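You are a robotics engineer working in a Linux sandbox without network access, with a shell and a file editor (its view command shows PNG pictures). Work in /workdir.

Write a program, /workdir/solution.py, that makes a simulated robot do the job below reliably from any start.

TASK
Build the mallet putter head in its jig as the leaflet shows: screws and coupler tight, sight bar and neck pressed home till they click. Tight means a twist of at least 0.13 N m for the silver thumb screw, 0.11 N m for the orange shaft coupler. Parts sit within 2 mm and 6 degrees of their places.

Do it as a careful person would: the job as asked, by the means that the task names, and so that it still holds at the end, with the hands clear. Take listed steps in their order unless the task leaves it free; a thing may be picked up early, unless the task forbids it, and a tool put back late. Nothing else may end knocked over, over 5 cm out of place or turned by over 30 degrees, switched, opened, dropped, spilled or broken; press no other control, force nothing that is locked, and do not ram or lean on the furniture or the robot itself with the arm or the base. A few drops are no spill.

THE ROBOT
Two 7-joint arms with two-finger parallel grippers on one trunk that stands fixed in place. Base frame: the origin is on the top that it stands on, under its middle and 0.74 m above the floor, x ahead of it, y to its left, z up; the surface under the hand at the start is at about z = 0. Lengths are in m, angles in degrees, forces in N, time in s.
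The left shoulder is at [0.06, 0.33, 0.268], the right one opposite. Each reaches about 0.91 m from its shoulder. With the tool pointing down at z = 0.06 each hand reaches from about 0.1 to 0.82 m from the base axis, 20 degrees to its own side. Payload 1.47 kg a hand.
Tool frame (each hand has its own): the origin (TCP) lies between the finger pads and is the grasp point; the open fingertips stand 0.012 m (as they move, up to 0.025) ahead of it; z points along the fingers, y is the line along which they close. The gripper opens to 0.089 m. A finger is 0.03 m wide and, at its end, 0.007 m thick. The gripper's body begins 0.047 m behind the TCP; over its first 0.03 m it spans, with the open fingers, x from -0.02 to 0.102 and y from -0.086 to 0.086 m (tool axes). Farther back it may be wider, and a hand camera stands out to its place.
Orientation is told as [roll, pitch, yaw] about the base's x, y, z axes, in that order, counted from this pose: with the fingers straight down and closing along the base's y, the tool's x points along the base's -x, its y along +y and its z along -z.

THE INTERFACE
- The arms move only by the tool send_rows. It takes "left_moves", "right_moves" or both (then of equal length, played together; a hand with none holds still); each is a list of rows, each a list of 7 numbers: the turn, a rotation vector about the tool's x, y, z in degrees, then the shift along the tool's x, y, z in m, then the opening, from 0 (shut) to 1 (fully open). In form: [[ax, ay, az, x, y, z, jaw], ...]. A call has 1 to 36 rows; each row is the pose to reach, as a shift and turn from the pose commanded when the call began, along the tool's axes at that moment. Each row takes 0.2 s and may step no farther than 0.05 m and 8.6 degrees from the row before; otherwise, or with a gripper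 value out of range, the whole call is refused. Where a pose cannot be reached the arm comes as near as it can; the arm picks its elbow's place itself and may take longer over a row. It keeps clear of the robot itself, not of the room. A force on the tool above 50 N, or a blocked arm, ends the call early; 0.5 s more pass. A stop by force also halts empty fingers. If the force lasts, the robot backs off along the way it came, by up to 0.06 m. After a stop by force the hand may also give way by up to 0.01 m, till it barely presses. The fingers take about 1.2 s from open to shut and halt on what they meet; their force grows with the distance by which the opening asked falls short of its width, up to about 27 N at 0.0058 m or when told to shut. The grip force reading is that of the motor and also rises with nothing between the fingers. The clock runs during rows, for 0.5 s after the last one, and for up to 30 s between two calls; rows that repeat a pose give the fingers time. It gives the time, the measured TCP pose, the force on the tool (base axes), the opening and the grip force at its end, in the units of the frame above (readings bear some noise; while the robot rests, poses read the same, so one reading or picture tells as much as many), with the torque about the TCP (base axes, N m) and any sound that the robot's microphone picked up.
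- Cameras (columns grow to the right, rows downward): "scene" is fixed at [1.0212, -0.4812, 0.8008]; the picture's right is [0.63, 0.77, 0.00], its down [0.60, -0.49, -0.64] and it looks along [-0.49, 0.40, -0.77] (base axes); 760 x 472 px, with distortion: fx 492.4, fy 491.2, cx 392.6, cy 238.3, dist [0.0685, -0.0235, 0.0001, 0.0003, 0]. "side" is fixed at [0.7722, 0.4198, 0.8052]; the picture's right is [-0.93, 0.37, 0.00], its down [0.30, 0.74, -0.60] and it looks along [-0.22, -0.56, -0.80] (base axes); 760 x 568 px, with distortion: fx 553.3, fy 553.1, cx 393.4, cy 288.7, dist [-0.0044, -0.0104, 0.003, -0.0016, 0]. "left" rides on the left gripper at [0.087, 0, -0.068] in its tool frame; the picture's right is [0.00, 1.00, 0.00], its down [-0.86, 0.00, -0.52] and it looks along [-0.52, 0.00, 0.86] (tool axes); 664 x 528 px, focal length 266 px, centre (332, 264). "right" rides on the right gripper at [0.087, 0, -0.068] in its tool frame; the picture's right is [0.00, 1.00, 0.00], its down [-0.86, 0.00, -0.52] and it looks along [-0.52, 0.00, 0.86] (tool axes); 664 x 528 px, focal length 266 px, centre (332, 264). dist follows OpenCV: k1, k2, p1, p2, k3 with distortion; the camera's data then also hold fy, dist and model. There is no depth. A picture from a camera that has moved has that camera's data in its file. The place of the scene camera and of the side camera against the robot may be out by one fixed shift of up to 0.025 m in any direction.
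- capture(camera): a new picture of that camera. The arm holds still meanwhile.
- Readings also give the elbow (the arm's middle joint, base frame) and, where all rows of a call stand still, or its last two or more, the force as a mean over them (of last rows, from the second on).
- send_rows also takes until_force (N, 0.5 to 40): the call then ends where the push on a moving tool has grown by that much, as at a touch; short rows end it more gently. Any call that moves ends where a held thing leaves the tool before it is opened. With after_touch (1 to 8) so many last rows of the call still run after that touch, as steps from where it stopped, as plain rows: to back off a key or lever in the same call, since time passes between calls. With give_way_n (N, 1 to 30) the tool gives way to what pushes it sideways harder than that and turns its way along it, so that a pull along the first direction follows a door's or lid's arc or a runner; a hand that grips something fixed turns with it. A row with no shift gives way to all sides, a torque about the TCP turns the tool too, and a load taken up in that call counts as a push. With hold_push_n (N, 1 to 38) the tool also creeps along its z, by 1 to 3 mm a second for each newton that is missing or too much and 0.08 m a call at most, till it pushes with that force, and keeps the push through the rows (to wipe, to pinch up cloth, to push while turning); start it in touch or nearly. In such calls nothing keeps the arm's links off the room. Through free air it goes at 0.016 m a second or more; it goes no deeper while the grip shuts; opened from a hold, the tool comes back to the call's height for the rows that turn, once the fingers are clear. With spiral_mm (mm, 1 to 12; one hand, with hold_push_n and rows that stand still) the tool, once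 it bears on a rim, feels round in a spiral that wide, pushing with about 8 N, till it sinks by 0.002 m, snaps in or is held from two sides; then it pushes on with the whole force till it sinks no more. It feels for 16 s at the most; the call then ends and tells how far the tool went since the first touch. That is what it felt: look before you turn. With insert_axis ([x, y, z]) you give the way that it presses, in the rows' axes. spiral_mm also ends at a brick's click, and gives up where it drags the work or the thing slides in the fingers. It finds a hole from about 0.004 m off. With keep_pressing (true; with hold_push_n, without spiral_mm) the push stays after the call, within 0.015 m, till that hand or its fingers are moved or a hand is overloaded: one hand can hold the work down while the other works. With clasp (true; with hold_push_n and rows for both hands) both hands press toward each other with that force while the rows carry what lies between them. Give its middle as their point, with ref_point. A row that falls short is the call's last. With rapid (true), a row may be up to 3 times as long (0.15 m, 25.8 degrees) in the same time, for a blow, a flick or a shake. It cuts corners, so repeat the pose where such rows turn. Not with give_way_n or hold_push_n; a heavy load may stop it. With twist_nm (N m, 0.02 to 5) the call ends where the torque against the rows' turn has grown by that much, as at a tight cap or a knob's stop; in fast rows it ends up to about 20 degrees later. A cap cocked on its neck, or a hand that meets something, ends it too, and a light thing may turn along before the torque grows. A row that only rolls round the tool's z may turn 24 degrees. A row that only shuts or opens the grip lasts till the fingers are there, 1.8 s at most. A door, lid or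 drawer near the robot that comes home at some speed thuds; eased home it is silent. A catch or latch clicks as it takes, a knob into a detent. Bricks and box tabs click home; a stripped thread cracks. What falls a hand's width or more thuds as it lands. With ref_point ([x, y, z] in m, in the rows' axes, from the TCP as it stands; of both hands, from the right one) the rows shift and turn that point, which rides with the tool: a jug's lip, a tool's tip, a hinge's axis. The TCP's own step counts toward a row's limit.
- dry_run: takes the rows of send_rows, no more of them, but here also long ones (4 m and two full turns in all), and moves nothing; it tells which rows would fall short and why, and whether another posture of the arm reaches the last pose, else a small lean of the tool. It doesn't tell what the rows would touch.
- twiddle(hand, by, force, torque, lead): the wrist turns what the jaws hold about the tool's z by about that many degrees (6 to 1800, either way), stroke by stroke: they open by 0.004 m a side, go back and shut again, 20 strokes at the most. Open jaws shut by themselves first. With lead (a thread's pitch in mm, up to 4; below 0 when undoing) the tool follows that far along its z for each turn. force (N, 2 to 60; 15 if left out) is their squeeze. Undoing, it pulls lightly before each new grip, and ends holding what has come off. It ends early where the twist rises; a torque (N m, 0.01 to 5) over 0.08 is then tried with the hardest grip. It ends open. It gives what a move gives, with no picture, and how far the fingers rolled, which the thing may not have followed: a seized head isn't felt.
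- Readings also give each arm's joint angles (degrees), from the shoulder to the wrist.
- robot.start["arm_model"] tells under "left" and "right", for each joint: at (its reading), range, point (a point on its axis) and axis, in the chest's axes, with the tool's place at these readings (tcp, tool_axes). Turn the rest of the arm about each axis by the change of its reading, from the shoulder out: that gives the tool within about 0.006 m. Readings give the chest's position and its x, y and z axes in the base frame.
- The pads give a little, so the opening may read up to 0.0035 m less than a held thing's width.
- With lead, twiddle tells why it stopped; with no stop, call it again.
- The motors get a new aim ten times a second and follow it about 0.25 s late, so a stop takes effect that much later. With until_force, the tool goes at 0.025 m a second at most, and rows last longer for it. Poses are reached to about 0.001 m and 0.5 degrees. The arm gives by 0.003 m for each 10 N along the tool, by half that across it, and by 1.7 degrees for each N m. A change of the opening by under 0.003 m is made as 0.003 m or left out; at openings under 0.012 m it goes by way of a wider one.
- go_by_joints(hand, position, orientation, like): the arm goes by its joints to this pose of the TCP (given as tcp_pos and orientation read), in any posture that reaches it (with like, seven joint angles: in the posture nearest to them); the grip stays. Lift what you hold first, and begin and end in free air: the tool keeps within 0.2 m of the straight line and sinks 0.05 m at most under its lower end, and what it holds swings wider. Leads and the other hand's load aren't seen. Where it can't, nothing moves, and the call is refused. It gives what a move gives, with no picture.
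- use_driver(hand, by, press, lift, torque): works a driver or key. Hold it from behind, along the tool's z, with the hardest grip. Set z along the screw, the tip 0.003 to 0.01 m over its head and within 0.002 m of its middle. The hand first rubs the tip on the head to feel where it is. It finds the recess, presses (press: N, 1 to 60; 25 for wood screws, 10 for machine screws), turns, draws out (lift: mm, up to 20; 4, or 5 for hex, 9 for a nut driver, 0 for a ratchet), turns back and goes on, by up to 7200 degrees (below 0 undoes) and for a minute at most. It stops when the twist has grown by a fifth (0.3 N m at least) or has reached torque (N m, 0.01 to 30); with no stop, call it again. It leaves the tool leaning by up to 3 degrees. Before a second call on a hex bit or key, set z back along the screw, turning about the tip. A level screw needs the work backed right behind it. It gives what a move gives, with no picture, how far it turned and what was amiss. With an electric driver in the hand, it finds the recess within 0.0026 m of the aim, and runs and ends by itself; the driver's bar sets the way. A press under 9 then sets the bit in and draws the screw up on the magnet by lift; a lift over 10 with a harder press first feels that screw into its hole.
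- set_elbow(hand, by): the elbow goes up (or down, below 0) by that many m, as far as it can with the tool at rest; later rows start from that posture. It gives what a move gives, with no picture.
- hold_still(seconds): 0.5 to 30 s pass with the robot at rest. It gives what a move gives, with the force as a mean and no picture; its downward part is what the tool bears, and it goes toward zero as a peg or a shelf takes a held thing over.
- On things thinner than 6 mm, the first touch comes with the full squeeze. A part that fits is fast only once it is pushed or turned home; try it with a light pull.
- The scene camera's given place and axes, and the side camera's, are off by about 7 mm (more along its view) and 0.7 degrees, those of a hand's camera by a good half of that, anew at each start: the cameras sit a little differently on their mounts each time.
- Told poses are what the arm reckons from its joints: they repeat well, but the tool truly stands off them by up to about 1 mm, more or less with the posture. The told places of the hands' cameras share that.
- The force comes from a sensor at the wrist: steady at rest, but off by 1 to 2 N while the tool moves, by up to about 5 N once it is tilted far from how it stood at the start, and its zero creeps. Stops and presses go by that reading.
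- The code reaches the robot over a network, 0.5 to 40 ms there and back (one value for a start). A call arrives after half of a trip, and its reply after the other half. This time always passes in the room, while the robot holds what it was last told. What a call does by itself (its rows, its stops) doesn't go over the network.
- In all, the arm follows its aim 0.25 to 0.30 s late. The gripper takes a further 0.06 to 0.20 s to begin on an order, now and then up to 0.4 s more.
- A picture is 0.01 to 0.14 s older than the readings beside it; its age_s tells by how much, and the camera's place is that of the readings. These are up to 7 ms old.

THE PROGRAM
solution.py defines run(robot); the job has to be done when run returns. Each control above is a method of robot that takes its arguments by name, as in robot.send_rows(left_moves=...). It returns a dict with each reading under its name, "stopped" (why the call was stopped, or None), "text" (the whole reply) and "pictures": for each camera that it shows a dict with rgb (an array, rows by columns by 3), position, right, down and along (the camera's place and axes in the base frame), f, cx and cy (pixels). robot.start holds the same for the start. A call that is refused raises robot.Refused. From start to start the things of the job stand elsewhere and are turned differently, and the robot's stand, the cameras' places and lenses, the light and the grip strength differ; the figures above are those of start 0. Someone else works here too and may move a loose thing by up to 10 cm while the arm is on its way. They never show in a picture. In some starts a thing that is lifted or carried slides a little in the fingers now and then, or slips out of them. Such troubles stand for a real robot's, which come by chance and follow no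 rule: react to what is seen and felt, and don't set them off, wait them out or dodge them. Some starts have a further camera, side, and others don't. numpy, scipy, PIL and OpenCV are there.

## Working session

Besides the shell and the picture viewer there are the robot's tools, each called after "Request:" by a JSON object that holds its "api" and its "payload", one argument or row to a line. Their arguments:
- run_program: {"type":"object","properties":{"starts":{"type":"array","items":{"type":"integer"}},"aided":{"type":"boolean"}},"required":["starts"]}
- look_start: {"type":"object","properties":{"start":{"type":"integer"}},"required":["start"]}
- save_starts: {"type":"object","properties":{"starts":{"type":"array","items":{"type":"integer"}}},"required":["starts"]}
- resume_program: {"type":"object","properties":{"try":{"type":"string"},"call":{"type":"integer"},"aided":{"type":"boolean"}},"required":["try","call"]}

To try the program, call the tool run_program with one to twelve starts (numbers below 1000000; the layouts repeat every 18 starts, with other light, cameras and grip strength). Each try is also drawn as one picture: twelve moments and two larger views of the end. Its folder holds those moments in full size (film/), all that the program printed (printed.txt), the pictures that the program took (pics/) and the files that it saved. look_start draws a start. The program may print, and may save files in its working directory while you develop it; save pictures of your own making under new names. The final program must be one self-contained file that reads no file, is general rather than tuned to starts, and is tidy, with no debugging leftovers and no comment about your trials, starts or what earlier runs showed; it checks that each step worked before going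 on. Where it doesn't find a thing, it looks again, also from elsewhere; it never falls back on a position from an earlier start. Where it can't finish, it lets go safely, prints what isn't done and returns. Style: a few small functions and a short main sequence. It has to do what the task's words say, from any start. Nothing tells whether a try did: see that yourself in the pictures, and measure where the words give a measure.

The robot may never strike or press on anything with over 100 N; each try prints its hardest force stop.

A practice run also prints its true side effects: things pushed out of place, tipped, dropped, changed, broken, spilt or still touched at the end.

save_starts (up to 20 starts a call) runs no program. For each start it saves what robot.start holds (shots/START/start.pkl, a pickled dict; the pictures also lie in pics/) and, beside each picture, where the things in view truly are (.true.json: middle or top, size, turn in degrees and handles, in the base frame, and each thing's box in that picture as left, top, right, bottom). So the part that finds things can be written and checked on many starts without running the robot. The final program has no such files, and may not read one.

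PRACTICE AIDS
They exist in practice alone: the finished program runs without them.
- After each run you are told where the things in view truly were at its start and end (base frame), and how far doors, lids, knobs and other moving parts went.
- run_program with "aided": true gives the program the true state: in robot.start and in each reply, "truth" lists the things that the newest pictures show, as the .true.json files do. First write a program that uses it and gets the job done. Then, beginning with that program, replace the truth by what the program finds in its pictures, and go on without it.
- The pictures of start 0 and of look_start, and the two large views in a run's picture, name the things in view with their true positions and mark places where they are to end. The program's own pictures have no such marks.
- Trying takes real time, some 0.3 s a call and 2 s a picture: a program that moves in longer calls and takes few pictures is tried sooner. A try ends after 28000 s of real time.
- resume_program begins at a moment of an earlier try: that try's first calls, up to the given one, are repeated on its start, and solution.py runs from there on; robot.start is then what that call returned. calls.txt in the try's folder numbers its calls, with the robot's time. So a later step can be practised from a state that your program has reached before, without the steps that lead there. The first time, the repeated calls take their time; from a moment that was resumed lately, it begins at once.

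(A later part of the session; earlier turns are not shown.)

```bash
cd /workdir; ls; wc -l src/* dev/*.py; cat src/a_head.py src/b_shape.py src/c_models.py
```

```text
dev
pics
runs
shots
solution.py
src
start0
v
   64 src/a_head.py
  108 src/b_shape.py
   34 src/c_models.py
  138 src/d_vision.py
   91 src/e_hand.py
   53 src/f_find.py
   25 dev/ba0.py
   21 dev/ba1.py
   26 dev/base0.py
   31 dev/base1.py
   17 dev/g1.py
   17 dev/g2.py
   13 dev/g3.py
   28 dev/g4.py
   22 dev/g5.py
   21 dev/m_survey.py
   12 dev/mont.py
   73 dev/tk.py
  794 total
"""Builds the mallet putter head in its jig.

Every thing has a small solid model whose edges are fitted to the hand cameras' pictures. A part that lies on its
side or upside down is turned by passing it from hand to hand. Lengths are in mm, angles in degrees, and poses are
4 x 4 matrices in the base frame unless a name says otherwise.
"""
import functools
import itertools

import cv2
import numpy as np
from scipy.spatial import cKDTree
from scipy.spatial.transform import Rotation

inv, norm = np.linalg.inv, np.linalg.norm


class Failed(Exception):
    """A step that did not work."""


# ---------------------------------------------------------------------------------------------------------- poses

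def pose(at=(0, 0, 0), turn=(0, 0, 0)):
    """The pose with this origin and rotation vector."""
    T = np.eye(4)
    T[:3, :3] = cv2.Rodrigues(np.radians(np.array(turn, float)))[0]
    T[:3, 3] = at
    return T


def shift(x=0.0, y=0.0, z=0.0):
    return pose((x, y, z))


def spin(x=0.0, y=0.0, z=0.0):
    return pose(turn=(x, y, z))


def turn_of(T):
    return Rotation.from_matrix(T[:3, :3]).as_rotvec(degrees=True)


def moved(T, points):
    return points @ T[:3, :3].T + T[:3, 3]


def placed(T, at):
    """The same orientation with its origin somewhere else."""
    T = T.copy()
    T[:3, 3] = at
    return T


def unit(v):
    return v / (norm(v, axis=-1, keepdims=True) + 1e-12)


def angle(a, b):
    return np.degrees(np.arccos(np.clip(unit(np.asarray(a, float)) @ unit(np.asarray(b, float)), -1, 1)))


DOWN = spin(y=180)


# --------------------------------------------------------------------------------------------------------- shapes

def disc(diameter, x=0.0, y=0.0):
    a = np.radians(np.arange(0, 360, 9))
    return np.c_[x + diameter / 2 * np.cos(a), y + diameter / 2 * np.sin(a)]


def rect(x0, x1, y0, y1):
    return np.array([(x0, y0), (x1, y0), (x1, y1), (x0, y1)], float)


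def rounded(outline, radius):
    """An anticlockwise outline with its outer corners rounded."""
    outline, points = np.array(outline, float), []
    for a, b, c in zip(np.roll(outline, 1, 0), outline, np.roll(outline, -1, 0)):
        start = np.arctan2(*(b - a)[::-1]) - np.pi / 2
        sweep = (np.arctan2(*(c - b)[::-1]) - np.pi / 2 - start) % (2 * np.pi)
        arc = start + np.linspace(0, sweep, 7)
        centre = b - radius / np.cos(sweep / 2) * np.array([np.cos(arc[3]), np.sin(arc[3])])
        points += list(centre + radius * np.c_[np.cos(arc), np.sin(arc)]) if sweep < np.pi else [b]
    return np.array(points)


def prism_edges(outline, z0, z1, step):
    """Samples of an upright prism's edges as rows of point, direction, two face normals and a 'smooth' flag."""
    rows, up = [], np.array([0, 0, 1.0])
    corners = np.c_[outline, np.zeros(len(outline))]
    sides = np.roll(corners, -1, 0) - corners
    normals = np.cross(unit(sides), up)
    ends = np.cumsum(norm(sides, axis=1))
    for s in np.arange(step / 2, ends[-1], step):
        k = np.searchsorted(ends, s)
        point = corners[k] + sides[k] - unit(sides[k]) * (ends[k] - s)
        rows += [[*(point + up * z), *unit(sides[k]), *normals[k], *(up * way), 0] for z, way in ((z0, -1), (z1, 1))]
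    count = int((z1 - z0) / step + 0.5)
    for corner, before, after in zip(corners, np.roll(normals, 1, 0), normals):
        for z in z0 + (np.arange(count) + 0.5) * (z1 - z0) / max(count, 1):
            rows.append([*(corner + up * z), *up, *before, *after, before @ after > 0.9])
    return np.array(rows)


class Shape:
    """Upright prisms (outline, z0, z1) less the cuts. Marks (points, step across) are lines printed on a face."""
    CELL = 0.5

    def __init__(self, solids, cuts=(), marks=(), step=1.5, matched=60):
        corners = np.array([(*p, z) for outline, *zs in solids for p in outline for z in zs])
        self.low, self.high = corners.min(0), corners.max(0)
        self.centre, self.radius = (self.low + self.high) / 2, norm(self.high - self.low) / 2
        self.corners = corners
        self.cells = np.zeros(np.ceil((self.high - self.low) / self.CELL).astype(int) + 4, bool)
        for fill, prisms in ((True, solids), (False, cuts)):
            for prism in prisms:
                self._paint(fill, *prism)
        rows = [self._real_edges(prism_edges(*prism, step)) for prism in (*solids, *cuts)]
        for (start, end), normal in marks:
            along = np.subtract(end, start)
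            rows.append([[*point, *unit(along), *normal, *normal, 0, *normal]
                         for point in np.linspace(start, end, int(norm(along) / step) + 2)])
        rows = np.vstack(rows)
        self.points, self.along, self.face1, self.face2, self.smooth, self.out = np.split(rows, [3, 6, 9, 12, 13], 1)
        self.smooth = self.smooth[:, 0] > 0
        order = np.random.default_rng(0).permutation(len(rows))
        self.few, self.matched = order[:np.searchsorted(np.cumsum(~self.smooth[order]), 2.5 * matched)], matched
        inner = self.cells.copy()
        for axis, way in itertools.product(range(3), (-1, 1)):
            inner &= np.roll(self.cells, way, axis)
        skin = (np.argwhere(self.cells & ~inner) - 1.5) * self.CELL + self.low
        self.skin = skin[np.unique(np.floor(skin / (1.5 * step)) @ [1e6, 1e3, 1], return_index=True)[1]]

    def _paint(self, fill, outline, z0, z1):
        mask = np.zeros((self.cells.shape[0] * 4, self.cells.shape[1] * 4), np.uint8)
        cv2.fillPoly(mask, [np.int32(((outline - self.low[:2]) / self.CELL + 2) * 4)[:, ::-1].copy()], 1)
        k0, k1 = (max(round((z - self.low[2]) / self.CELL) + 2, 0) for z in (z0, z1))
        self.cells[mask[2::4, 2::4] > 0, k0:k1] = fill

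    def _real_edges(self, rows):
        """Keeps the samples that lie on an edge of the whole solid, and adds the direction in which air lies."""
        point, _, a, b, smooth = np.split(rows, [3, 6, 9, 12], 1)
        ways = np.array([a + b, a - b, b - a, -a - b])
        free = ~self.holds(point + 0.8 * ways)
        out = (ways * free[..., None]).sum(0)
        real = np.where(smooth[:, 0] > 0, free[0] & ~free[3], free.sum(0) % 2 == 1)
        return np.c_[rows, np.where(smooth > 0, a, unit(out))][real]

    def holds(self, points):
        index = np.clip((points - self.low) / self.CELL + 2, 0, np.array(self.cells.shape) - 1).astype(int)
        return self.cells[index[..., 0], index[..., 1], index[..., 2]]

    def hides(self, points, eye):
        """Which of these points the solid hides from the eye, all in the shape's own frame."""
        ways = unit(eye - points)
        nearest = ((self.centre - points) * ways).sum(1)
        test = np.flatnonzero(norm(points + ways * nearest[:, None] - self.centre, axis=1) < self.radius)
        first = np.maximum(nearest[test] - self.radius, 0)
        steps = first[:, None] + np.linspace(0.15, 1, 20) ** 2 * min(2 * self.radius, 80)
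        hidden = np.zeros(len(points), bool)
        hidden[test] = self.holds(points[test, None] + ways[test, None] * steps[..., None]).any(1)
        return hidden

    def seen_from(self, eye):
        """The indices of the edge samples that show from a point of the shape's own frame."""
        ways = eye - self.points
        front1, front2 = (ways * self.face1).sum(1) > 0, (ways * self.face2).sum(1) > 0
        index = np.flatnonzero(np.where(self.smooth, front1 != front2, (unit(ways) * self.out).sum(1) > -0.7))
        return index[~self.hides(self.points[index] + 0.5 * self.out[index], eye)]


# The jig's frame lies on the table under its middle, with x toward the putter's face.
TOP = 31
HEAD = [(40, -54), (40, 54), (-9.7, 54), (-46, 31.1), (-46, -31.1), (-9.7, -54)]
BLUE_POCKETS, GOLD_POCKETS = ((-31, -17), (-31, 17)), ((12, -40), (12, 40))
SCREW_HOLES, PINS = ((-13, -35), (-13, 35)), ((-40.6, 0), (31, -43))
JIG = Shape([(rounded(rect(-69.9, 69.9, -84.9, 84.9), 8), 0, 10.4), (rounded(rect(-58, 58, -69, 69), 5), 10.4, 20),
             (rounded(HEAD, 5) * 0.997, 20, TOP), *((disc(3.6, *at), TOP, 35) for at in PINS)],
            [*((disc(17.5, *at), 14, TOP) for at in BLUE_POCKETS + GOLD_POCKETS),
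             *((disc(5.6, *at), 14, TOP) for at in SCREW_HOLES), (rect(40, 60, -32, 32), 10.4, 20),
             (rect(22.55, 28.95, -29.9, 29.9), 14, TOP), (rect(31.3, 37.8, -29.9, 29.9), 14, TOP),
             (rect(37, 41, -25.1, 25.1), 14, TOP), (rect(26.3, 35.7, 37.3, 48.7), 14, TOP)], step=2)

# The open fingers as their own camera sees them, in the tool's frame turned about its x.
FINGERS = Shape([(rounded(rect(-half, half, back, tip), 2.5), *sorted((side * y0, side * y1))) for side in (-1, 1)
                 for half, back, tip, y0, y1 in ((14.6, -25.6, 11, 44.75, 46.7), (16, -6, 11.3, 46.7, 51.4))], step=0.7)
MOUNT = placed(spin(y=-31.15) @ spin(z=90), (87, 0, -68))


def fingertip(opening):
    """How far the fingertips stand ahead of the TCP."""
    return np.sqrt(55 ** 2 - (opening / 2 - 9) ** 2) - 30.3


def gripper_boxes(opening):
    """The gripper as boxes in the tool's frame: fingers, their links, body, wrist and camera."""
    y, tip = opening / 2, fingertip(opening)
    finger = [[(-16, y, tip - 18), (16, y + 7, tip)], [(-16, y, tip - 40), (16, y + 9, tip - 18)],
              [(-17, y + 3, tip - 58), (17, y + 22, tip - 36)], [(-12, y, -80), (12, 0.45 * y + 66, tip - 54)]]
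    mirrored = [[(x0, -y1, z0), (x1, -y0, z1)] for (x0, y0, z0), (x1, y1, z1) in finger]
    body = [[(-26, -52, -80), (26, 52, -47)], [(-58, -52, -160), (60, 52, -76)], [(-55, -55, -300), (55, 55, -150)],
            [(55, -22, -112), (112, 22, -56)]]
    return np.array(finger + mirrored + body, float)
```

```bash
cd /workdir; cat src/d_vision.py src/e_hand.py src/f_find.py
```

```text
# --------------------------------------------------------------------------------------------------------- seeing

FAINT = 160


class Picture:
    """A hand camera's picture, with the tool's pose and the grippers that may stand in the way."""

    def __init__(self, data, tool, mount, grippers=()):
        self.tool, self.mount, self.grippers = tool, mount, grippers
        self.f, self.centre = data['f'], np.array([data['cx'], data['cy']]) - 0.5
        rgb = cv2.GaussianBlur(data['rgb'].astype(np.float32), (0, 0), 0.7)
        self.rgb, self.size = rgb.astype(np.uint8), np.array(rgb.shape[1::-1])
        tone = rgb / (0.5 * cv2.GaussianBlur(rgb.mean(2), (0, 0), 3)[..., None] + 60)
        self.gx, self.gy = (cv2.Sobel(tone, cv2.CV_32F, *way, scale=1000).astype(np.int16) for way in ((1, 0), (0, 1)))
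        self.noise = float(np.median(norm(self.gx[:300:2, ::2], axis=2)))

    @property
    def camera(self):
        return self.tool @ self.mount

    def pixels(self, points):
        """Where points of the camera's frame show."""
        return points[..., :2] / np.maximum(points[..., 2:], 1) * self.f + self.centre

    def covers(self, points):
        """Which points of the base frame lie in the picture with no gripper in front of them."""
        pixels = self.pixels(moved(inv(self.camera), points))
        seen = ((pixels > 3) & (pixels < self.size - 4)).all(1)
        for tool, boxes in self.grippers:
            seen &= ~boxes_hide(boxes, moved(inv(tool), points), moved(inv(tool), self.camera[:3, 3]))
        return seen

    def outline(self, shape, in_camera, others=()):
        """The shape's visible edge samples: their indices, pixels and normals in the picture."""
        index = shape.seen_from(inv(in_camera)[:3, 3])
        world = moved(self.camera @ in_camera, shape.points[index] + 0.5 * shape.out[index])
        keep = self.covers(world)
        for other, T in others:
            keep &= ~other.hides(moved(inv(T), world), moved(inv(T), self.camera[:3, 3]))
        index = index[keep]
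        points = moved(in_camera, shape.points[index])
        pixels = self.pixels(points)
        along = self.pixels(points + shape.along[index] @ in_camera[:3, :3].T) - pixels
        keep = norm(along, axis=1) * points[:, 2] / self.f > 0.3
        return index[keep], pixels[keep], unit(along[keep]) @ [[0, 1], [-1, 0]]

    def edge_maps(self):
        """For each of eight directions, how near a clear edge across it lies to each pixel (0 to 255)."""
        gx, gy = self.gx.astype(np.float32), self.gy.astype(np.float32)
        xx, yy, xy = (np.einsum('ijk,ijk->ij', a, b) for a, b in ((gx, gx), (gy, gy), (gx, gy)))
        strength = np.maximum(np.sqrt(xx + yy) - 2 * self.noise, 0)
        direction = np.round(np.arctan2(2 * xy, xx - yy) * 4 / np.pi).astype(int) % 8
        clear = 255 * strength / (strength + 2 * FAINT)
        maps = [cv2.dilate(clear * (direction == k), np.ones((3, 3))) for k in range(8)]
        maps = [np.maximum(maps[k], 0.7 * np.maximum(maps[k - 1], maps[k - 7])) for k in range(8)]
        return np.uint8([np.maximum(cv2.blur(m, (3, 3)) - 0.5 * cv2.blur(m, (21, 21)), 0) for m in maps])

    def edge_strength(self, pixels, normals):
        """How sharply the colour changes across the given normals, at pixels of shape (samples, offsets, 2)."""
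        gx, gy = (sample(g, pixels) for g in (self.gx, self.gy))
        nx, ny = normals[:, None, None, 0], normals[:, None, None, 1]
        across, along = norm(gx * nx + gy * ny, axis=2), norm(gy * nx - gx * ny, axis=2)
        return np.maximum(across - along - self.noise, 0)

    def match(self, shape, poses, offsets):
        """A quick score of the shape's edges for each of the poses (rows), shifted by each offset (columns)."""
        T, some = inv(self.camera) @ poses, shape.few
        R, at = T[:, :3, :3], T[:, None, :3, 3]
        ways = -at @ R - shape.points[some]
        front1, front2 = (np.einsum('hnk,nk->hn', ways, face[some]) > 0 for face in (shape.face1, shape.face2))
        shows = np.where(shape.smooth[some], front1 != front2, front1 | front2)
        index = some[np.argsort(~shows, axis=1, kind='stable')[:, :shape.matched]]
        points = shape.points[index] @ R.transpose(0, 2, 1) + at
        pixels = self.pixels(points)
        along = self.pixels(points + shape.along[index] @ R.transpose(0, 2, 1)) - pixels
        direction = np.round(np.arctan2(along[..., 1], along[..., 0]) * 8 / np.pi + 4).astype(int) % 8
        middle = points.mean((0, 1))
        shifts = self.pixels(middle + offsets @ self.camera[:3, :3]) - self.pixels(middle)
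        width, height = self.size
        inside = ((pixels > 0) & (pixels < self.size - 1)).all(2)
        first = np.int32(np.round(pixels) @ [1, width] + direction * width * height)
        values = self.edge_maps.take(first[..., None] + np.int32(np.round(shifts) @ [1, width]), mode='clip')
        return (values * inside[..., None]).sum(1, dtype=np.int32) / (255 * shape.matched)

    def nearest_edges(self, pixels, normals, reach):
        """For each sample, how far along its normal the best edge lies and how clear it is (0 to 1)."""
        offsets = np.arange(-reach - 1, reach + 1.1, 0.5)
        strength = self.edge_strength(pixels[:, None] + normals[:, None] * offsets[:, None], normals)
        before, middle, after = strength[:, :-2], strength[:, 1:-1], strength[:, 2:]
        clear = middle / (middle + FAINT) * ((middle >= before) & (middle > after))
        best = np.arange(len(pixels)), np.argmax(clear * np.exp(-(offsets[1:-1] / reach) ** 2), 1)
        fine = (before[best] - after[best]) / (2 * (before + after - 2 * middle)[best] - 1e-9)
        return offsets[1:-1][best[1]] + 0.5 * np.clip(fine, -1, 1), clear[best]


def sample(image, pixels):
    pixels = pixels.astype(np.float32)
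    return cv2.remap(image, pixels[..., 0], pixels[..., 1], cv2.INTER_LINEAR)


def boxes_hide(boxes, points, eye):
    """Which points lie behind one of the boxes (rows of low and high corner), seen from the eye."""
    ways = (eye - points)[:, None] + 1e-9
    a, b = (boxes[:, 0] - points[:, None]) / ways, (boxes[:, 1] - points[:, None]) / ways
    enter, leave = np.minimum(a, b).max(2), np.maximum(a, b).min(2)
    return ((enter < leave) & (leave > 0.02) & (leave < 0.9)).any(1)


def adjust(sights, spread, reaches=(6, 4, 3, 2, 1.5, 1.5)):
    """Fits parameters, each zero give or take its spread, so that shapes' edges fall on the pictures' edges.

    sights(x) lists (picture, shape, the shape's pose in the camera's frame, the things that may hide it).
    Returns the parameters and the share of the edges that was found, for each sight.
    """
    spread = np.array(spread, float)
    x, nudge = np.zeros(len(spread)), np.eye(len(spread)) * 0.01
    for reach in reaches:
        nudged = [sights(x + d) for d in nudge]
        slopes, misses, weights = [], [], []
        for k, (picture, shape, T, others) in enumerate(sights(x)):
            index, pixels, normals = picture.outline(shape, T, others)
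            miss, clear = picture.nearest_edges(pixels, normals, reach) if len(index) else (np.zeros(0),) * 2
            ends = np.array([picture.pixels(moved(s[k][2], shape.points[index])) for s in nudged])
            slopes.append(((ends - pixels) * normals).sum(2).T * 100)
            misses.append(miss)
            weights.append(clear)
        J, miss, clear = np.vstack(slopes), np.concatenate(misses), np.concatenate(weights)
        step = np.zeros(len(x))
        for scale in (1, 0.5, 0.3, 0.3):
            weight = clear / (1 + ((miss - J @ step) / (scale * reach)) ** 2) ** 2 / reach ** 2
            step = np.linalg.solve(J.T * weight @ J + np.diag(spread ** -2), J.T * weight @ miss - x / spread ** 2)
        x = x + step
    found = [clear * np.exp(-((miss - J @ step) / 0.9) ** 2) for J, miss, clear in zip(slopes, misses, weights)]
    return x, found


# --------------------------------------------------------------------------------------------------------- moving

OPEN = 88.7


def upright(at, yaw):
    """The tool's pose with the fingers straight down."""
    return pose(at, (0, 0, yaw)) @ DOWN


def lean_and_yaw(T):
    """Splits a tool's orientation into a yaw with the fingers down, followed by a lean (a rotation vector)."""
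    lean = unit(np.cross((0, 0, -1), T[:3, 2])) * angle((0, 0, -1), T[:3, 2])
    flat = pose(turn=-lean) @ T @ DOWN
    return lean, np.degrees(np.arctan2(flat[1, 0], flat[0, 0]))


def wrap(degrees, middle=0.0):
    return (degrees - middle + 180) % 360 - 180 + middle


class Hand:
    """One arm with its gripper and camera."""

    def __init__(self, robot, name):
        self.robot, self.name, self.side = robot, name, 1 if name == 'left' else -1
        self.shoulder = np.array([60, 330 * self.side, 268])
        self.mount, self.opening, self.other = MOUNT, OPEN, None
        self.read(robot.start)

    def read(self, reply):
        self.reply = reply
        self.T = np.eye(4)
        self.T[:3, :3] = Rotation.from_euler('xyz', reply[f'{self.name}_orientation'], degrees=True).as_matrix()
        self.T = placed(self.T @ DOWN, np.multiply(reply[f'{self.name}_tcp_pos'], 1000))
        self.width = reply[f'{self.name}_grip_width'] * 1000
        self.force = np.array(reply[f'{self.name}_contact_force'])
        self.joints = reply[f'{self.name}_joint angles']
        return reply

    def heading(self, T):
        """The direction from the shoulder to the wrist; the wrist's range of yaw begins and ends there."""
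        way = moved(T, np.array([0, 0, -247])) - self.shoulder
        return np.degrees(np.arctan2(way[1], way[0]))

    def can_reach(self, T):
        wrist = moved(T, np.array([0, 0, -247]))
        near = 280 < norm(wrist - self.shoulder) < 720
        return near and abs(wrap(lean_and_yaw(T)[1] - self.heading(T) - 180)) < 160

    def path(self, goals, step):
        """The poses, a row apart, on straight lines through the goals, with the wrist kept inside its range."""
        lean, yaw = lean_and_yaw(self.T)
        last = np.r_[self.T[:3, 3], lean, wrap(yaw, self.heading(self.T) + 180 + self.side * self.joints[6])]
        for goal in goals:
            lean, yaw = lean_and_yaw(goal)
            near = abs(wrap(yaw - last[6])) < 25
            end = np.r_[goal[:3, 3], lean, wrap(yaw, last[6] if near else self.heading(goal) + 180)]
            change = end - last
            count = int(max(norm(change[:3]) / step, (norm(change[3:6]) + abs(change[6])) / 8)) + 1
            for k in range(1, count + 1):
                x = last + change * k / count
                yield pose(x[:3], x[3:6]) @ spin(z=x[6]) @ DOWN
            last = end

    def move(self, *goals, opening=None, step=45, rest=1, **options):
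        """Moves through the goals, if any, while the fingers go to the opening. Returns why it stopped early."""
        self.opening = self.opening if opening is None else min(opening, OPEN)
        poses = list(self.path(goals or [self.T], step))
        poses += poses[-1:] * rest
        while poses:
            batch, poses = [inv(self.T) @ T for T in poses[:36]], poses[36:]
            rows = [[*turn_of(T), *T[:3, 3] / 1000, self.opening / OPEN] for T in batch]
            self.read(self.robot.send_rows(**{f'{self.name}_moves': np.array(rows).tolist()}, **options))
            if self.reply['stopped']:
                break
        return self.reply['stopped']

    def swing(self, T):
        """Goes to a pose in free air by the joints, which brings the elbow back to its natural place."""
        heading = self.heading(T)
        like = [-self.side * heading, 0, 0, 110, 0, 70, self.side * wrap(lean_and_yaw(T)[1] - heading - 180)]
        orientation = Rotation.from_matrix((T @ DOWN)[:3, :3]).as_euler('xyz', degrees=True)
        self.read(self.robot.go_by_joints(hand=self.name, position=(T[:3, 3] / 1000).tolist(),
                                          orientation=orientation.tolist(), like=np.array(like).tolist()))

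    def look(self):
        data = self.robot.capture(camera=self.name)['pictures'][self.name]
        return Picture(data, self.T, self.mount, [(h.T, gripper_boxes(h.width)[:-1]) for h in (self, self.other)])


# -------------------------------------------------------------------------------------------------------- finding

def grid(*axes):
    return np.stack(np.meshgrid(*axes, indexing='ij'), -1).reshape(-1, len(axes))


def span(half, step):
    return np.arange(-(half // step), half // step + 1) * step


def nudged(T, centre, x):
    """The pose shifted by x[:3] and turned by x[3:] about a point of its own, along the base's axes."""
    turn = pose(turn=x[3:6]) @ T
    return placed(turn, moved(T, centre) + x[:3] - turn[:3, :3] @ centre)


def refine(shape, T, pictures, others=(), spread=(3, 3, 3, 8, 8, 8), reaches=(6, 4, 3, 2, 1.5)):
    """The pose near T at which the shape fits the pictures best, and the share of its edges that is found there."""
    views = [(p, inv(p.camera)) for p in pictures]
    x, found = adjust(lambda x: [(p, shape, C @ U, others) for U in [nudged(T, shape.centre, x)] for p, C in views],
                      spread, reaches)
    found = np.concatenate(found)
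    return nudged(T, shape.centre, x), found.sum() / (len(found) + 10)


def guesses(shape, rests, at, offsets, pictures, yaw_step, count=2):
    """For each way of resting, the best few (score, pose) with the shape's middle at one of the offsets from at."""
    yaws = np.array([pose(at, (0, 0, yaw)) for yaw in np.arange(0, 360, yaw_step)])
    for rest in rests:
        poses = yaws @ rest @ pose(-shape.centre)
        scores = np.mean([p.match(shape, poses, offsets) for p in pictures], 0)
        best = scores.max(1)
        peaks = np.flatnonzero((best >= np.roll(best, 1)) & (best >= np.roll(best, -1)))
        for k in peaks[np.argsort(-best[peaks])][:count]:
            yield best[k], pose(offsets[scores[k].argmax()]) @ poses[k]


def calibrate_by_fingers(picture):
    """The camera's true place on its hand, from the open fingers in one of its pictures."""
    picture.grippers, grippers = (), picture.grippers
    best = []
    for depth in span(16, 4):
        T = picture.tool @ pose(depth * MOUNT[:3, 2]) @ spin(x=90)
        offsets = grid(span(14, 1), span(14, 1), [0]) @ picture.camera[:3, :3].T
        scores = picture.match(FINGERS, T[None], offsets)[0]
        best.append((scores.max(), pose(offsets[scores.argmax()]) @ T))
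    fits = [refine(FINGERS, T, [picture], spread=(3, 3, 3, 0.3, 0.3, 0.3))
            for _, T in sorted(best, key=lambda b: -b[0])[:3]]
    T, score = max(fits, key=lambda fit: fit[1])
    picture.grippers = grippers
    return spin(x=90) @ inv(T) @ picture.camera, score
```

```bash
cd /workdir; cat dev/tk.py dev/g5.py dev/m_survey.py dev/build.sh dev/mont.py
```

```text
# dev toolkit: loads src/*.py into one namespace
import glob,pickle,sys
for _f in sorted(glob.glob('/workdir/src/[a-y]_*.py')): exec(compile(open(_f).read(),_f,'exec'))
def rpyT(o,p): 
    T=np.eye(4); T[:3,:3]=Rotation.from_euler('xyz',o,degrees=True).as_matrix(); T=T@DOWN; T[:3,3]=np.array(p)*1e3; return T
M0=placed(spin(y=-31.15)@spin(z=90),(87,0,-68))
def camT(c):
    C=np.eye(4); U,_,Vt=np.linalg.svd(np.c_[c['right'],c['down'],c['along']]); C[:3,:3]=U@Vt; C[:3,3]=np.array(c['position'])*1e3; return C
def loadp(f,mode='tool'):
    r=pickle.load(open(f,'rb')); h=list(r['pictures'])[0]; c=r['pictures'][h]
    C=camT(c); tool=C@inv(M0); told=tool
    if 'state' in r:
        s=r['state']; told=rpyT(s[h+'_orientation'],s[h+'_tcp_pos'])
        if mode=='tool': tool=told
    g=[(tool,gripper_boxes(88.7))] if 'gripper_boxes' in globals() else []
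    p=Picture(c,tool,M0.copy(),g); p.raw=c['rgb']; p.told=told; p.toldcam=C; p.state=r.get('state'); p.name=f; return p
def draw(p,items,scale=3,crop=None,pad=25):
    img=cv2.resize(p.raw[:,:,::-1],None,fx=scale,fy=scale,interpolation=cv2.INTER_CUBIC); allp=[]
    for it in items:
        shape,T=it[:2]
        idx,px,n=p.outline(shape,inv(p.camera)@T,it[2] if len(it)>2 else ()); allp.append(px)
        for u in (px+.5)*scale-.5: cv2.circle(img,tuple(np.int32(np.round(u*16))),12,(255,0,255),-1,cv2.LINE_AA,4)
    if crop:
        c=(p.pixels(moved(inv(p.camera)@items[0][1],items[0][0].centre))*scale).astype(int); r=int(crop*scale)
        img=cv2.getRectSubPix(img,(2*r,2*r),(float(c[0]),float(c[1])))
    return img
def ortho(p,T,x0,x1,y0,y1,s):
    X,Y=np.meshgrid(np.arange(x0,x1,s),np.arange(y0,y1,s),indexing='ij'); P=moved(T,np.dstack([X,Y,X*0]))
    uv=p.pixels(moved(inv(p.camera),P)).astype(np.float32)
    im=cv2.remap(p.raw[:,:,::-1].copy(),uv[...,0],uv[...,1],cv2.INTER_CUBIC).astype(np.float32)
    im[~p.covers(P.reshape(-1,3)).reshape(X.shape)]=np.nan
    return im
def grid(im,x0,y0,s,g=5):
    im=np.ascontiguousarray(np.nan_to_num(im).clip(0,255).astype(np.uint8)); ov=im.copy()
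    for x in np.arange(np.ceil(x0/g)*g,x0+im.shape[0]*s,g):
        r=int(round((x-x0)/s)); ov[min(r,im.shape[0]-1)]=(0,0,255); cv2.putText(im,f'{x:g}',(0,r),0,.4,(0,160,0),1)
    for y in np.arange(np.ceil(y0/g)*g,y0+im.shape[1]*s,g):
        c=int(round((y-y0)/s)); ov[:,min(c,im.shape[1]-1)]=(0,0,255); cv2.putText(im,f'{y:g}',(c,12),0,.4,(0,160,0),1)
    return cv2.addWeighted(im,.75,ov,.25,0)
def mont(ims,cols,out='/workdir/v/a.png'):
    h=max(i.shape[0] for i in ims); w=max(i.shape[1] for i in ims)
    ims=[cv2.copyMakeBorder(i,0,h-i.shape[0],0,w-i.shape[1],0) for i in ims]
    while len(ims)%cols: ims.append(ims[0]*0)
    cv2.imwrite(out,np.vstack([np.hstack(ims[k:k+cols]) for k in range(0,len(ims),cols)]))
np.set_printoptions(precision=2,suppress=True,linewidth=160)
def fitdims(build,dims,views,spread=(3,3,3,2,2,2),reaches=(5,4,3,2,1.5,1.5,1.5),groups=None,dspread=1.5,others=None):
    """views: list of (picture, T). groups: pose index per view (shared correction). Returns dims, poses."""
    names=list(dims); d0=np.array([dims[n] for n in names],float); d=d0.copy()
    groups=list(range(len(views))) if groups is None else groups; G=max(groups)+1
    X=np.zeros((G,6)); spread=np.array(spread,float)
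    for reach in reaches:
        S=build(**dict(zip(names,d))); key=lambda s:np.c_[s.points,5*s.along,3*s.face1,3*s.face2]
        D=[]
        for k in range(len(d)):
            S2=build(**dict(zip(names,d+np.eye(len(d))[k]*.1))); dist,j=cKDTree(key(S2)).query(key(S)); e=S2.points[j]-S.points
            e-=S.along*(e*S.along).sum(1,keepdims=True); e[norm(e,axis=1)>.25]=0; e[norm(e,axis=1)<.02]=0; D.append(e/.1)
        Js,ms,ws=[],[],[]
        for n,((p,T),g) in enumerate(zip(views,groups)):
            f=lambda x:inv(p.camera)@T@pose(x[:3],x[3:]); A=f(X[g])
            idx,px,nn=p.outline(S,A,others[n] if others else ())
            if not len(idx): continue
            m,w=p.nearest_edges(px,nn,reach); J=np.zeros((len(idx),len(d)+6*G))
            for k in range(len(d)): J[:,k]=((p.pixels(moved(A,S.points[idx]+.01*D[k][idx]))-px)*nn).sum(1)*100
            for k in range(6): J[:,len(d)+6*g+k]=((p.pixels(moved(f(X[g]+np.eye(6)[k]*.01),S.points[idx]))-px)*nn).sum(1)*100
            Js.append(J); ms.append(m); ws.append(w)
        J,m,c=np.vstack(Js),np.concatenate(ms),np.concatenate(ws); sp=np.r_[np.full(len(d),dspread),np.tile(spread,G)]; x=np.r_[d-d0,X.ravel()]; st=0*x
        for sc in (1,.5,.3,.3):
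            w=c/(1+((m-J@st)/(sc*reach))**2)**2/reach**2
            H=J.T*w@J+np.diag(sp**-2); st=np.linalg.solve(H,J.T*w@m-x/sp**2)
        d=d+st[:len(d)]; X=X+st[len(d):].reshape(G,6)
    sd=np.sqrt(np.diag(inv(H)))
    print('found',(c*np.exp(-((m-J@st)/.9)**2)).mean().round(3),' '.join(f'{n}={v:.2f}({s:.2f})' for n,v,s in zip(names,d,sd)))
    return dict(zip(names,d)),[T@pose(X[g,:3],X[g,3:]) for (p,T),g in zip(views,groups)],X
exec(open('/workdir/dev/tk.py').read())
import time,json,os
K=pickle.load(open('dev/mounts.pkl','rb'))
for k,f in (('l2','runs/004_start2/jl1.pkl'),('r2','runs/004_start2/jr0.pkl'),('r0','runs/002_start0/j0.pkl')):
    t=time.time(); M,s=calibrate_by_fingers(loadp(f)); D=inv(K[k])@M; print(k,M[:3,3]-K[k][:3,3],turn_of(D),round(s,2),round(time.time()-t,2))
K['l0']=calibrate_by_fingers(loadp('runs/003_start0/coup160.pkl'))[0]
for d in sorted(glob.glob('runs/00[56]_*')):
    n=int(d.split('start')[1])
    for h in 'lr':
        P=[loadp(f'{d}/{h}{k}.pkl') for k in ('o',0,1,2,3)]
        M,s=calibrate_by_fingers(P[0]); M1=M
        tr=[t for f in glob.glob(f'shots/{n}/pics/*true.json') for t in json.load(open(f))['things'] if t['name']=='mallet head'][0]['centre']
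        T0=shift(tr[0]*1e3+3,tr[1]*1e3,0); F=[loadp(f'{d}/{h}{k}.pkl') for k in ('o',7,8)]
        for p in F: p.grippers=(); p.mount=M
        for p in P: p.mount=M
        def sights(x):
            m=inv(M@pose(x[:3],x[3:6])); T=T0@pose(x[6:9],(0,0,x[9]))
            return [(p,JIG,m@inv(p.tool)@T,()) for p in P]+[(p,FINGERS,m@spin(x=90),()) for p in F]
        x,f=adjust(sights,[1,1,1,.3,.3,.3,3,3,2,1])
        M=M@pose(x[:3],x[3:6]); K[h+str(n)]=M; K['jig'+h+str(n)]=T0@pose(x[6:9],(0,0,x[9]))
        print(n,h,round(s,2),M[:3,3]-MOUNT[:3,3],turn_of(inv(MOUNT)@M),'change',x[:6],'jig',x[6:],np.array([a.mean() for a in f]))
pickle.dump(K,open('dev/mounts.pkl','wb'))
import pickle,time
def run(robot):
    t0=time.time()
    L,R=Hand(robot,'left'),Hand(robot,'right'); L.other,R.other=R,L
    def snap(h,name):
        r=robot.capture(camera=h.name); r['state']={k:v for k,v in h.reply.items() if k not in('pictures','truth')}; r['truth']=r.get('truth')
        pickle.dump(r,open(name+'.pkl','wb'))
    jy=[t for t in robot.start['truth'] if t['name']=='mallet head']
    jy=jy[0]['centre'][1]*1000 if jy else -60
    for h in (L,R):
        h.move(placed(h.T,(max(h.T[0,3],450),h.T[1,3],max(h.T[2,3],330))))
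        h.swing(upright((500,h.side*330,300),180+90*h.side))
    for h in (L,R):
        yaw=180+90*h.side
        h.move(upright((520,h.side*60,300),yaw)); snap(h,h.name[0]+'o')
        for k in range(9):
            h.move(upright((470+150*(k%2),jy+h.side*(-70+60*k),130),yaw)); snap(h,h.name[0]+str(k))
            if 0:
                T=h.T; h.read(robot.hold_still(seconds=0.5)); print((h.T-T)[:3,3],h.joints)
        h.move(upright((500,h.side*400,300),yaw))
    print('real',time.time()-t0,h.reply['t'])
#!/bin/bash
# usage: build.sh main.py
cd /workdir; cat src/[a-y]_*.py "$@" > solution.py
import sys,cv2,numpy as np,pickle
def load(f):
    if f.endswith('.pkl'):
        r=pickle.load(open(f,'rb')); return list(r['pictures'].values())[0]['rgb'][:,:,::-1].copy()
    return cv2.imread(f)
if __name__=='__main__':
    out,cols,sc=sys.argv[1],int(sys.argv[2]),float(sys.argv[3])
    ims=[cv2.resize(load(f),None,fx=sc,fy=sc,interpolation=cv2.INTER_CUBIC if sc>1 else cv2.INTER_AREA) for f in sys.argv[4:]]
    h=max(i.shape[0] for i in ims); w=max(i.shape[1] for i in ims)
    ims=[cv2.copyMakeBorder(i,0,h-i.shape[0],0,w-i.shape[1],0) for i in ims]
    while len(ims)%cols: ims.append(ims[0]*0)
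    cv2.imwrite(out,np.vstack([np.hstack(ims[k:k+cols]) for k in range(0,len(ims),cols)]))
```

```bash
cd /workdir; sed -i 's/^def grid(im,/def gridimg(im,/' dev/tk.py; time python3 dev/g5.py
```

```text
l2 [0.17 0.18 0.25] [-0.11 -0.09  0.04] 0.49 0.07
r2 [0.08 0.44 1.46] [-0.06 -0.1   0.12] 0.56 0.07
r0 [-1.02 -1.38  1.37] [ 0.05  0.06 -0.18] 0.46 0.07
12 l 0.51 [-1.9  -4.02  4.89] [-0.11 -0.1  -0.19] change [ 0.08 -0.13  0.05 -0.08 -0.08 -0.04] jig [ 0.24 -0.24 -0.49  0.12] [0.59 0.62 0.53 0.61 0.45 0.52 0.54 0.54]
12 r 0.51 [-8.08  1.76  4.43] [-0.37 -0.28  0.01] change [ 0.3  -0.41  0.18 -0.27 -0.13  0.08] jig [-0.22 -0.26 -0.96 -0.11] [0.62 0.63 0.57 0.59 0.49 0.52 0.55 0.56]
16 l 0.47 [-4.96  0.55  4.15] [ 0.08 -0.26  0.77] change [ 0.94  0.41 -0.56  0.06 -0.07  0.74] jig [ 0.34  0.62 -0.8   0.23] [0.57 0.67 0.51 0.58 0.48 0.51 0.52 0.53]
16 r 0.38 [-0.43 -1.61  3.74] [-0.09 -0.35  0.34] change [ 1.09 -0.23 -0.26 -0.11 -0.3   0.47] jig [ 0.06  1.31 -1.77 -0.08] [0.61 0.64 0.57 0.57 0.46 0.36 0.37 0.38]
17 l 0.5 [ 8.41 -0.11 -2.97] [0.05 0.43 0.13] change [-0.54  0.07  0.01  0.03  0.26  0.02] jig [-0.5  -0.26 -0.44  0.13] [0.57 0.65 0.51 0.59 0.46 0.51 0.53 0.55]
17 r 0.52 [-7.11 -0.53  4.12] [-0.14 -0.04  0.18] change [ 0.13 -0.1   0.05 -0.06 -0.04  0.06] jig [-0.16 -0.13 -0.5  -0.  ] [0.65 0.68 0.59 0.67 0.54 0.53 0.54 0.58]
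10 l 0.54 [-3.56 -2.6   0.85] [-0.07  0.36  0.17] change [-0.25 -0.18  0.07 -0.08  0.17  0.07] jig [-0.03  0.21 -1.4   0.04] [0.73 0.69 0.67 0.7  0.58 0.55 0.54 0.57]
10 r 0.46 [ 1.25  0.11 -4.54] [ 0.1  -0.28 -0.18] change [ 0.9  -0.39 -0.63  0.01 -0.31 -0.08] jig [-0.09  0.75 -2.42  0.05] [0.71 0.67 0.56 0.6  0.52 0.44 0.46 0.45]
11 l 0.51 [ 0.28 -1.65  3.88] [0.29 0.31 0.36] change [-0.02  0.34 -0.14  0.21  0.07  0.1 ] jig [-0.29  0.32 -1.15  0.1 ] [0.63 0.71 0.61 0.65 0.52 0.53 0.56 0.54]
11 r 0.44 [ 1.09 -0.17 -5.98] [-0.09 -0.36  0.02] change [ 1.77 -0.83 -1.77 -0.07 -0.29  0.29] jig [ 0.1  -0.08 -0.8  -0.08] [0.67 0.69 0.59 0.67 0.49 0.57 0.57 0.6 ]
14 l 0.54 [3.57 4.76 1.27] [-0.47  0.05  0.11] change [-0.02 -0.62  0.27 -0.36  0.05  0.06] jig [ 0.2   0.14 -0.51  0.02] [0.63 0.71 0.58 0.63 0.53 0.55 0.53 0.54]
14 r 0.56 [ 4.17  0.11 -7.76] [-0.31 -0.3  -0.54] change [ 0.18 -0.47  0.19 -0.25 -0.15 -0.12] jig [ 0.52 -0.29 -0.38 -0.14] [0.69 0.7  0.65 0.65 0.56 0.58 0.6  0.59]
3 l 0.52 [-5.13 -2.21  4.15] [-0.07  0.19 -0.05] change [-0.13 -0.58  0.74 -0.12  0.03 -0.08] jig [-0.41 -0.02 -0.46 -0.01] [0.67 0.66 0.6  0.66 0.49 0.52 0.55 0.56]
3 r 0.53 [-1.12 -0.95  3.55] [-0.15 -0.09 -0.3 ] change [ 0.01 -0.19  0.11 -0.11 -0.03 -0.06] jig [-0.11  0.37 -0.41 -0.08] [0.64 0.69 0.62 0.62 0.49 0.54 0.58 0.58]
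4 l 0.57 [ 2.62 -0.3  -8.64] [ 0.13 -0.01 -0.24] change [-0.05  0.16 -0.08  0.09 -0.02 -0.1 ] jig [ 0.09 -0.01 -1.03  0.  ] [0.72 0.7  0.55 0.66 0.56 0.58 0.6  0.59]
4 r 0.54 [ 2.36 -2.69 -1.43] [-0.65 -0.25 -0.2 ] change [ 0.16 -0.87  0.34 -0.5  -0.11 -0.06] jig [-0.5   0.3  -0.55 -0.03] [0.62 0.65 0.52 0.63 0.49 0.56 0.58 0.59]
5 l 0.5 [-2.41  3.82  7.89] [-0.18 -0.2  -0.16] change [-0.02 -0.28  0.04 -0.16 -0.16 -0.33] jig [ 0.55 -0.17  0.03 -0.01] [0.72 0.69 0.62 0.67 0.56 0.48 0.53 0.55]
5 r 0.55 [ 0.6   0.55 -4.26] [-0.05 -0.13  0.43] change [ 0.31  0.03  0.01  0.02 -0.08  0.14] jig [-0.24 -0.19 -0.93 -0.11] [0.61 0.68 0.58 0.61 0.44 0.56 0.58 0.59]
7 l 0.56 [-2.62  3.33 -1.74] [-0.08  0.05 -0.55] change [-0.4  -0.23  0.07 -0.09  0.05 -0.32] jig [ 0.04  0.12 -0.7   0.03] [0.71 0.73 0.65 0.67 0.55 0.57 0.58 0.59]
7 r 0.52 [ 0.53 -1.86 -0.42] [0.03 0.04 0.21] change [ 0.03  0.07 -0.02  0.06  0.04  0.13] jig [ 0.29 -0.82 -0.6  -0.23] [0.69 0.69 0.52 0.57 0.49 0.52 0.55 0.53]
9 l 0.49 [ 5.19  4.43 -1.94] [-0.22 -0.2   0.26] change [ 0.36 -0.3   0.15 -0.16 -0.11  0.15] jig [-0.85 -0.22 -0.84 -0.06] [0.67 0.72 0.56 0.65 0.47 0.51 0.53 0.55]
9 r 0.53 [ 1.64  0.67 -1.69] [-0.36  0.01  0.05] change [-0.09 -0.4   0.19 -0.22  0.01 -0.08] jig [-0.88  0.43 -0.92  0.08] [0.76 0.72 0.57 0.66 0.53 0.54 0.56 0.58]
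real	0m7.788s
user	0m7.923s
sys	0m0.132s
```

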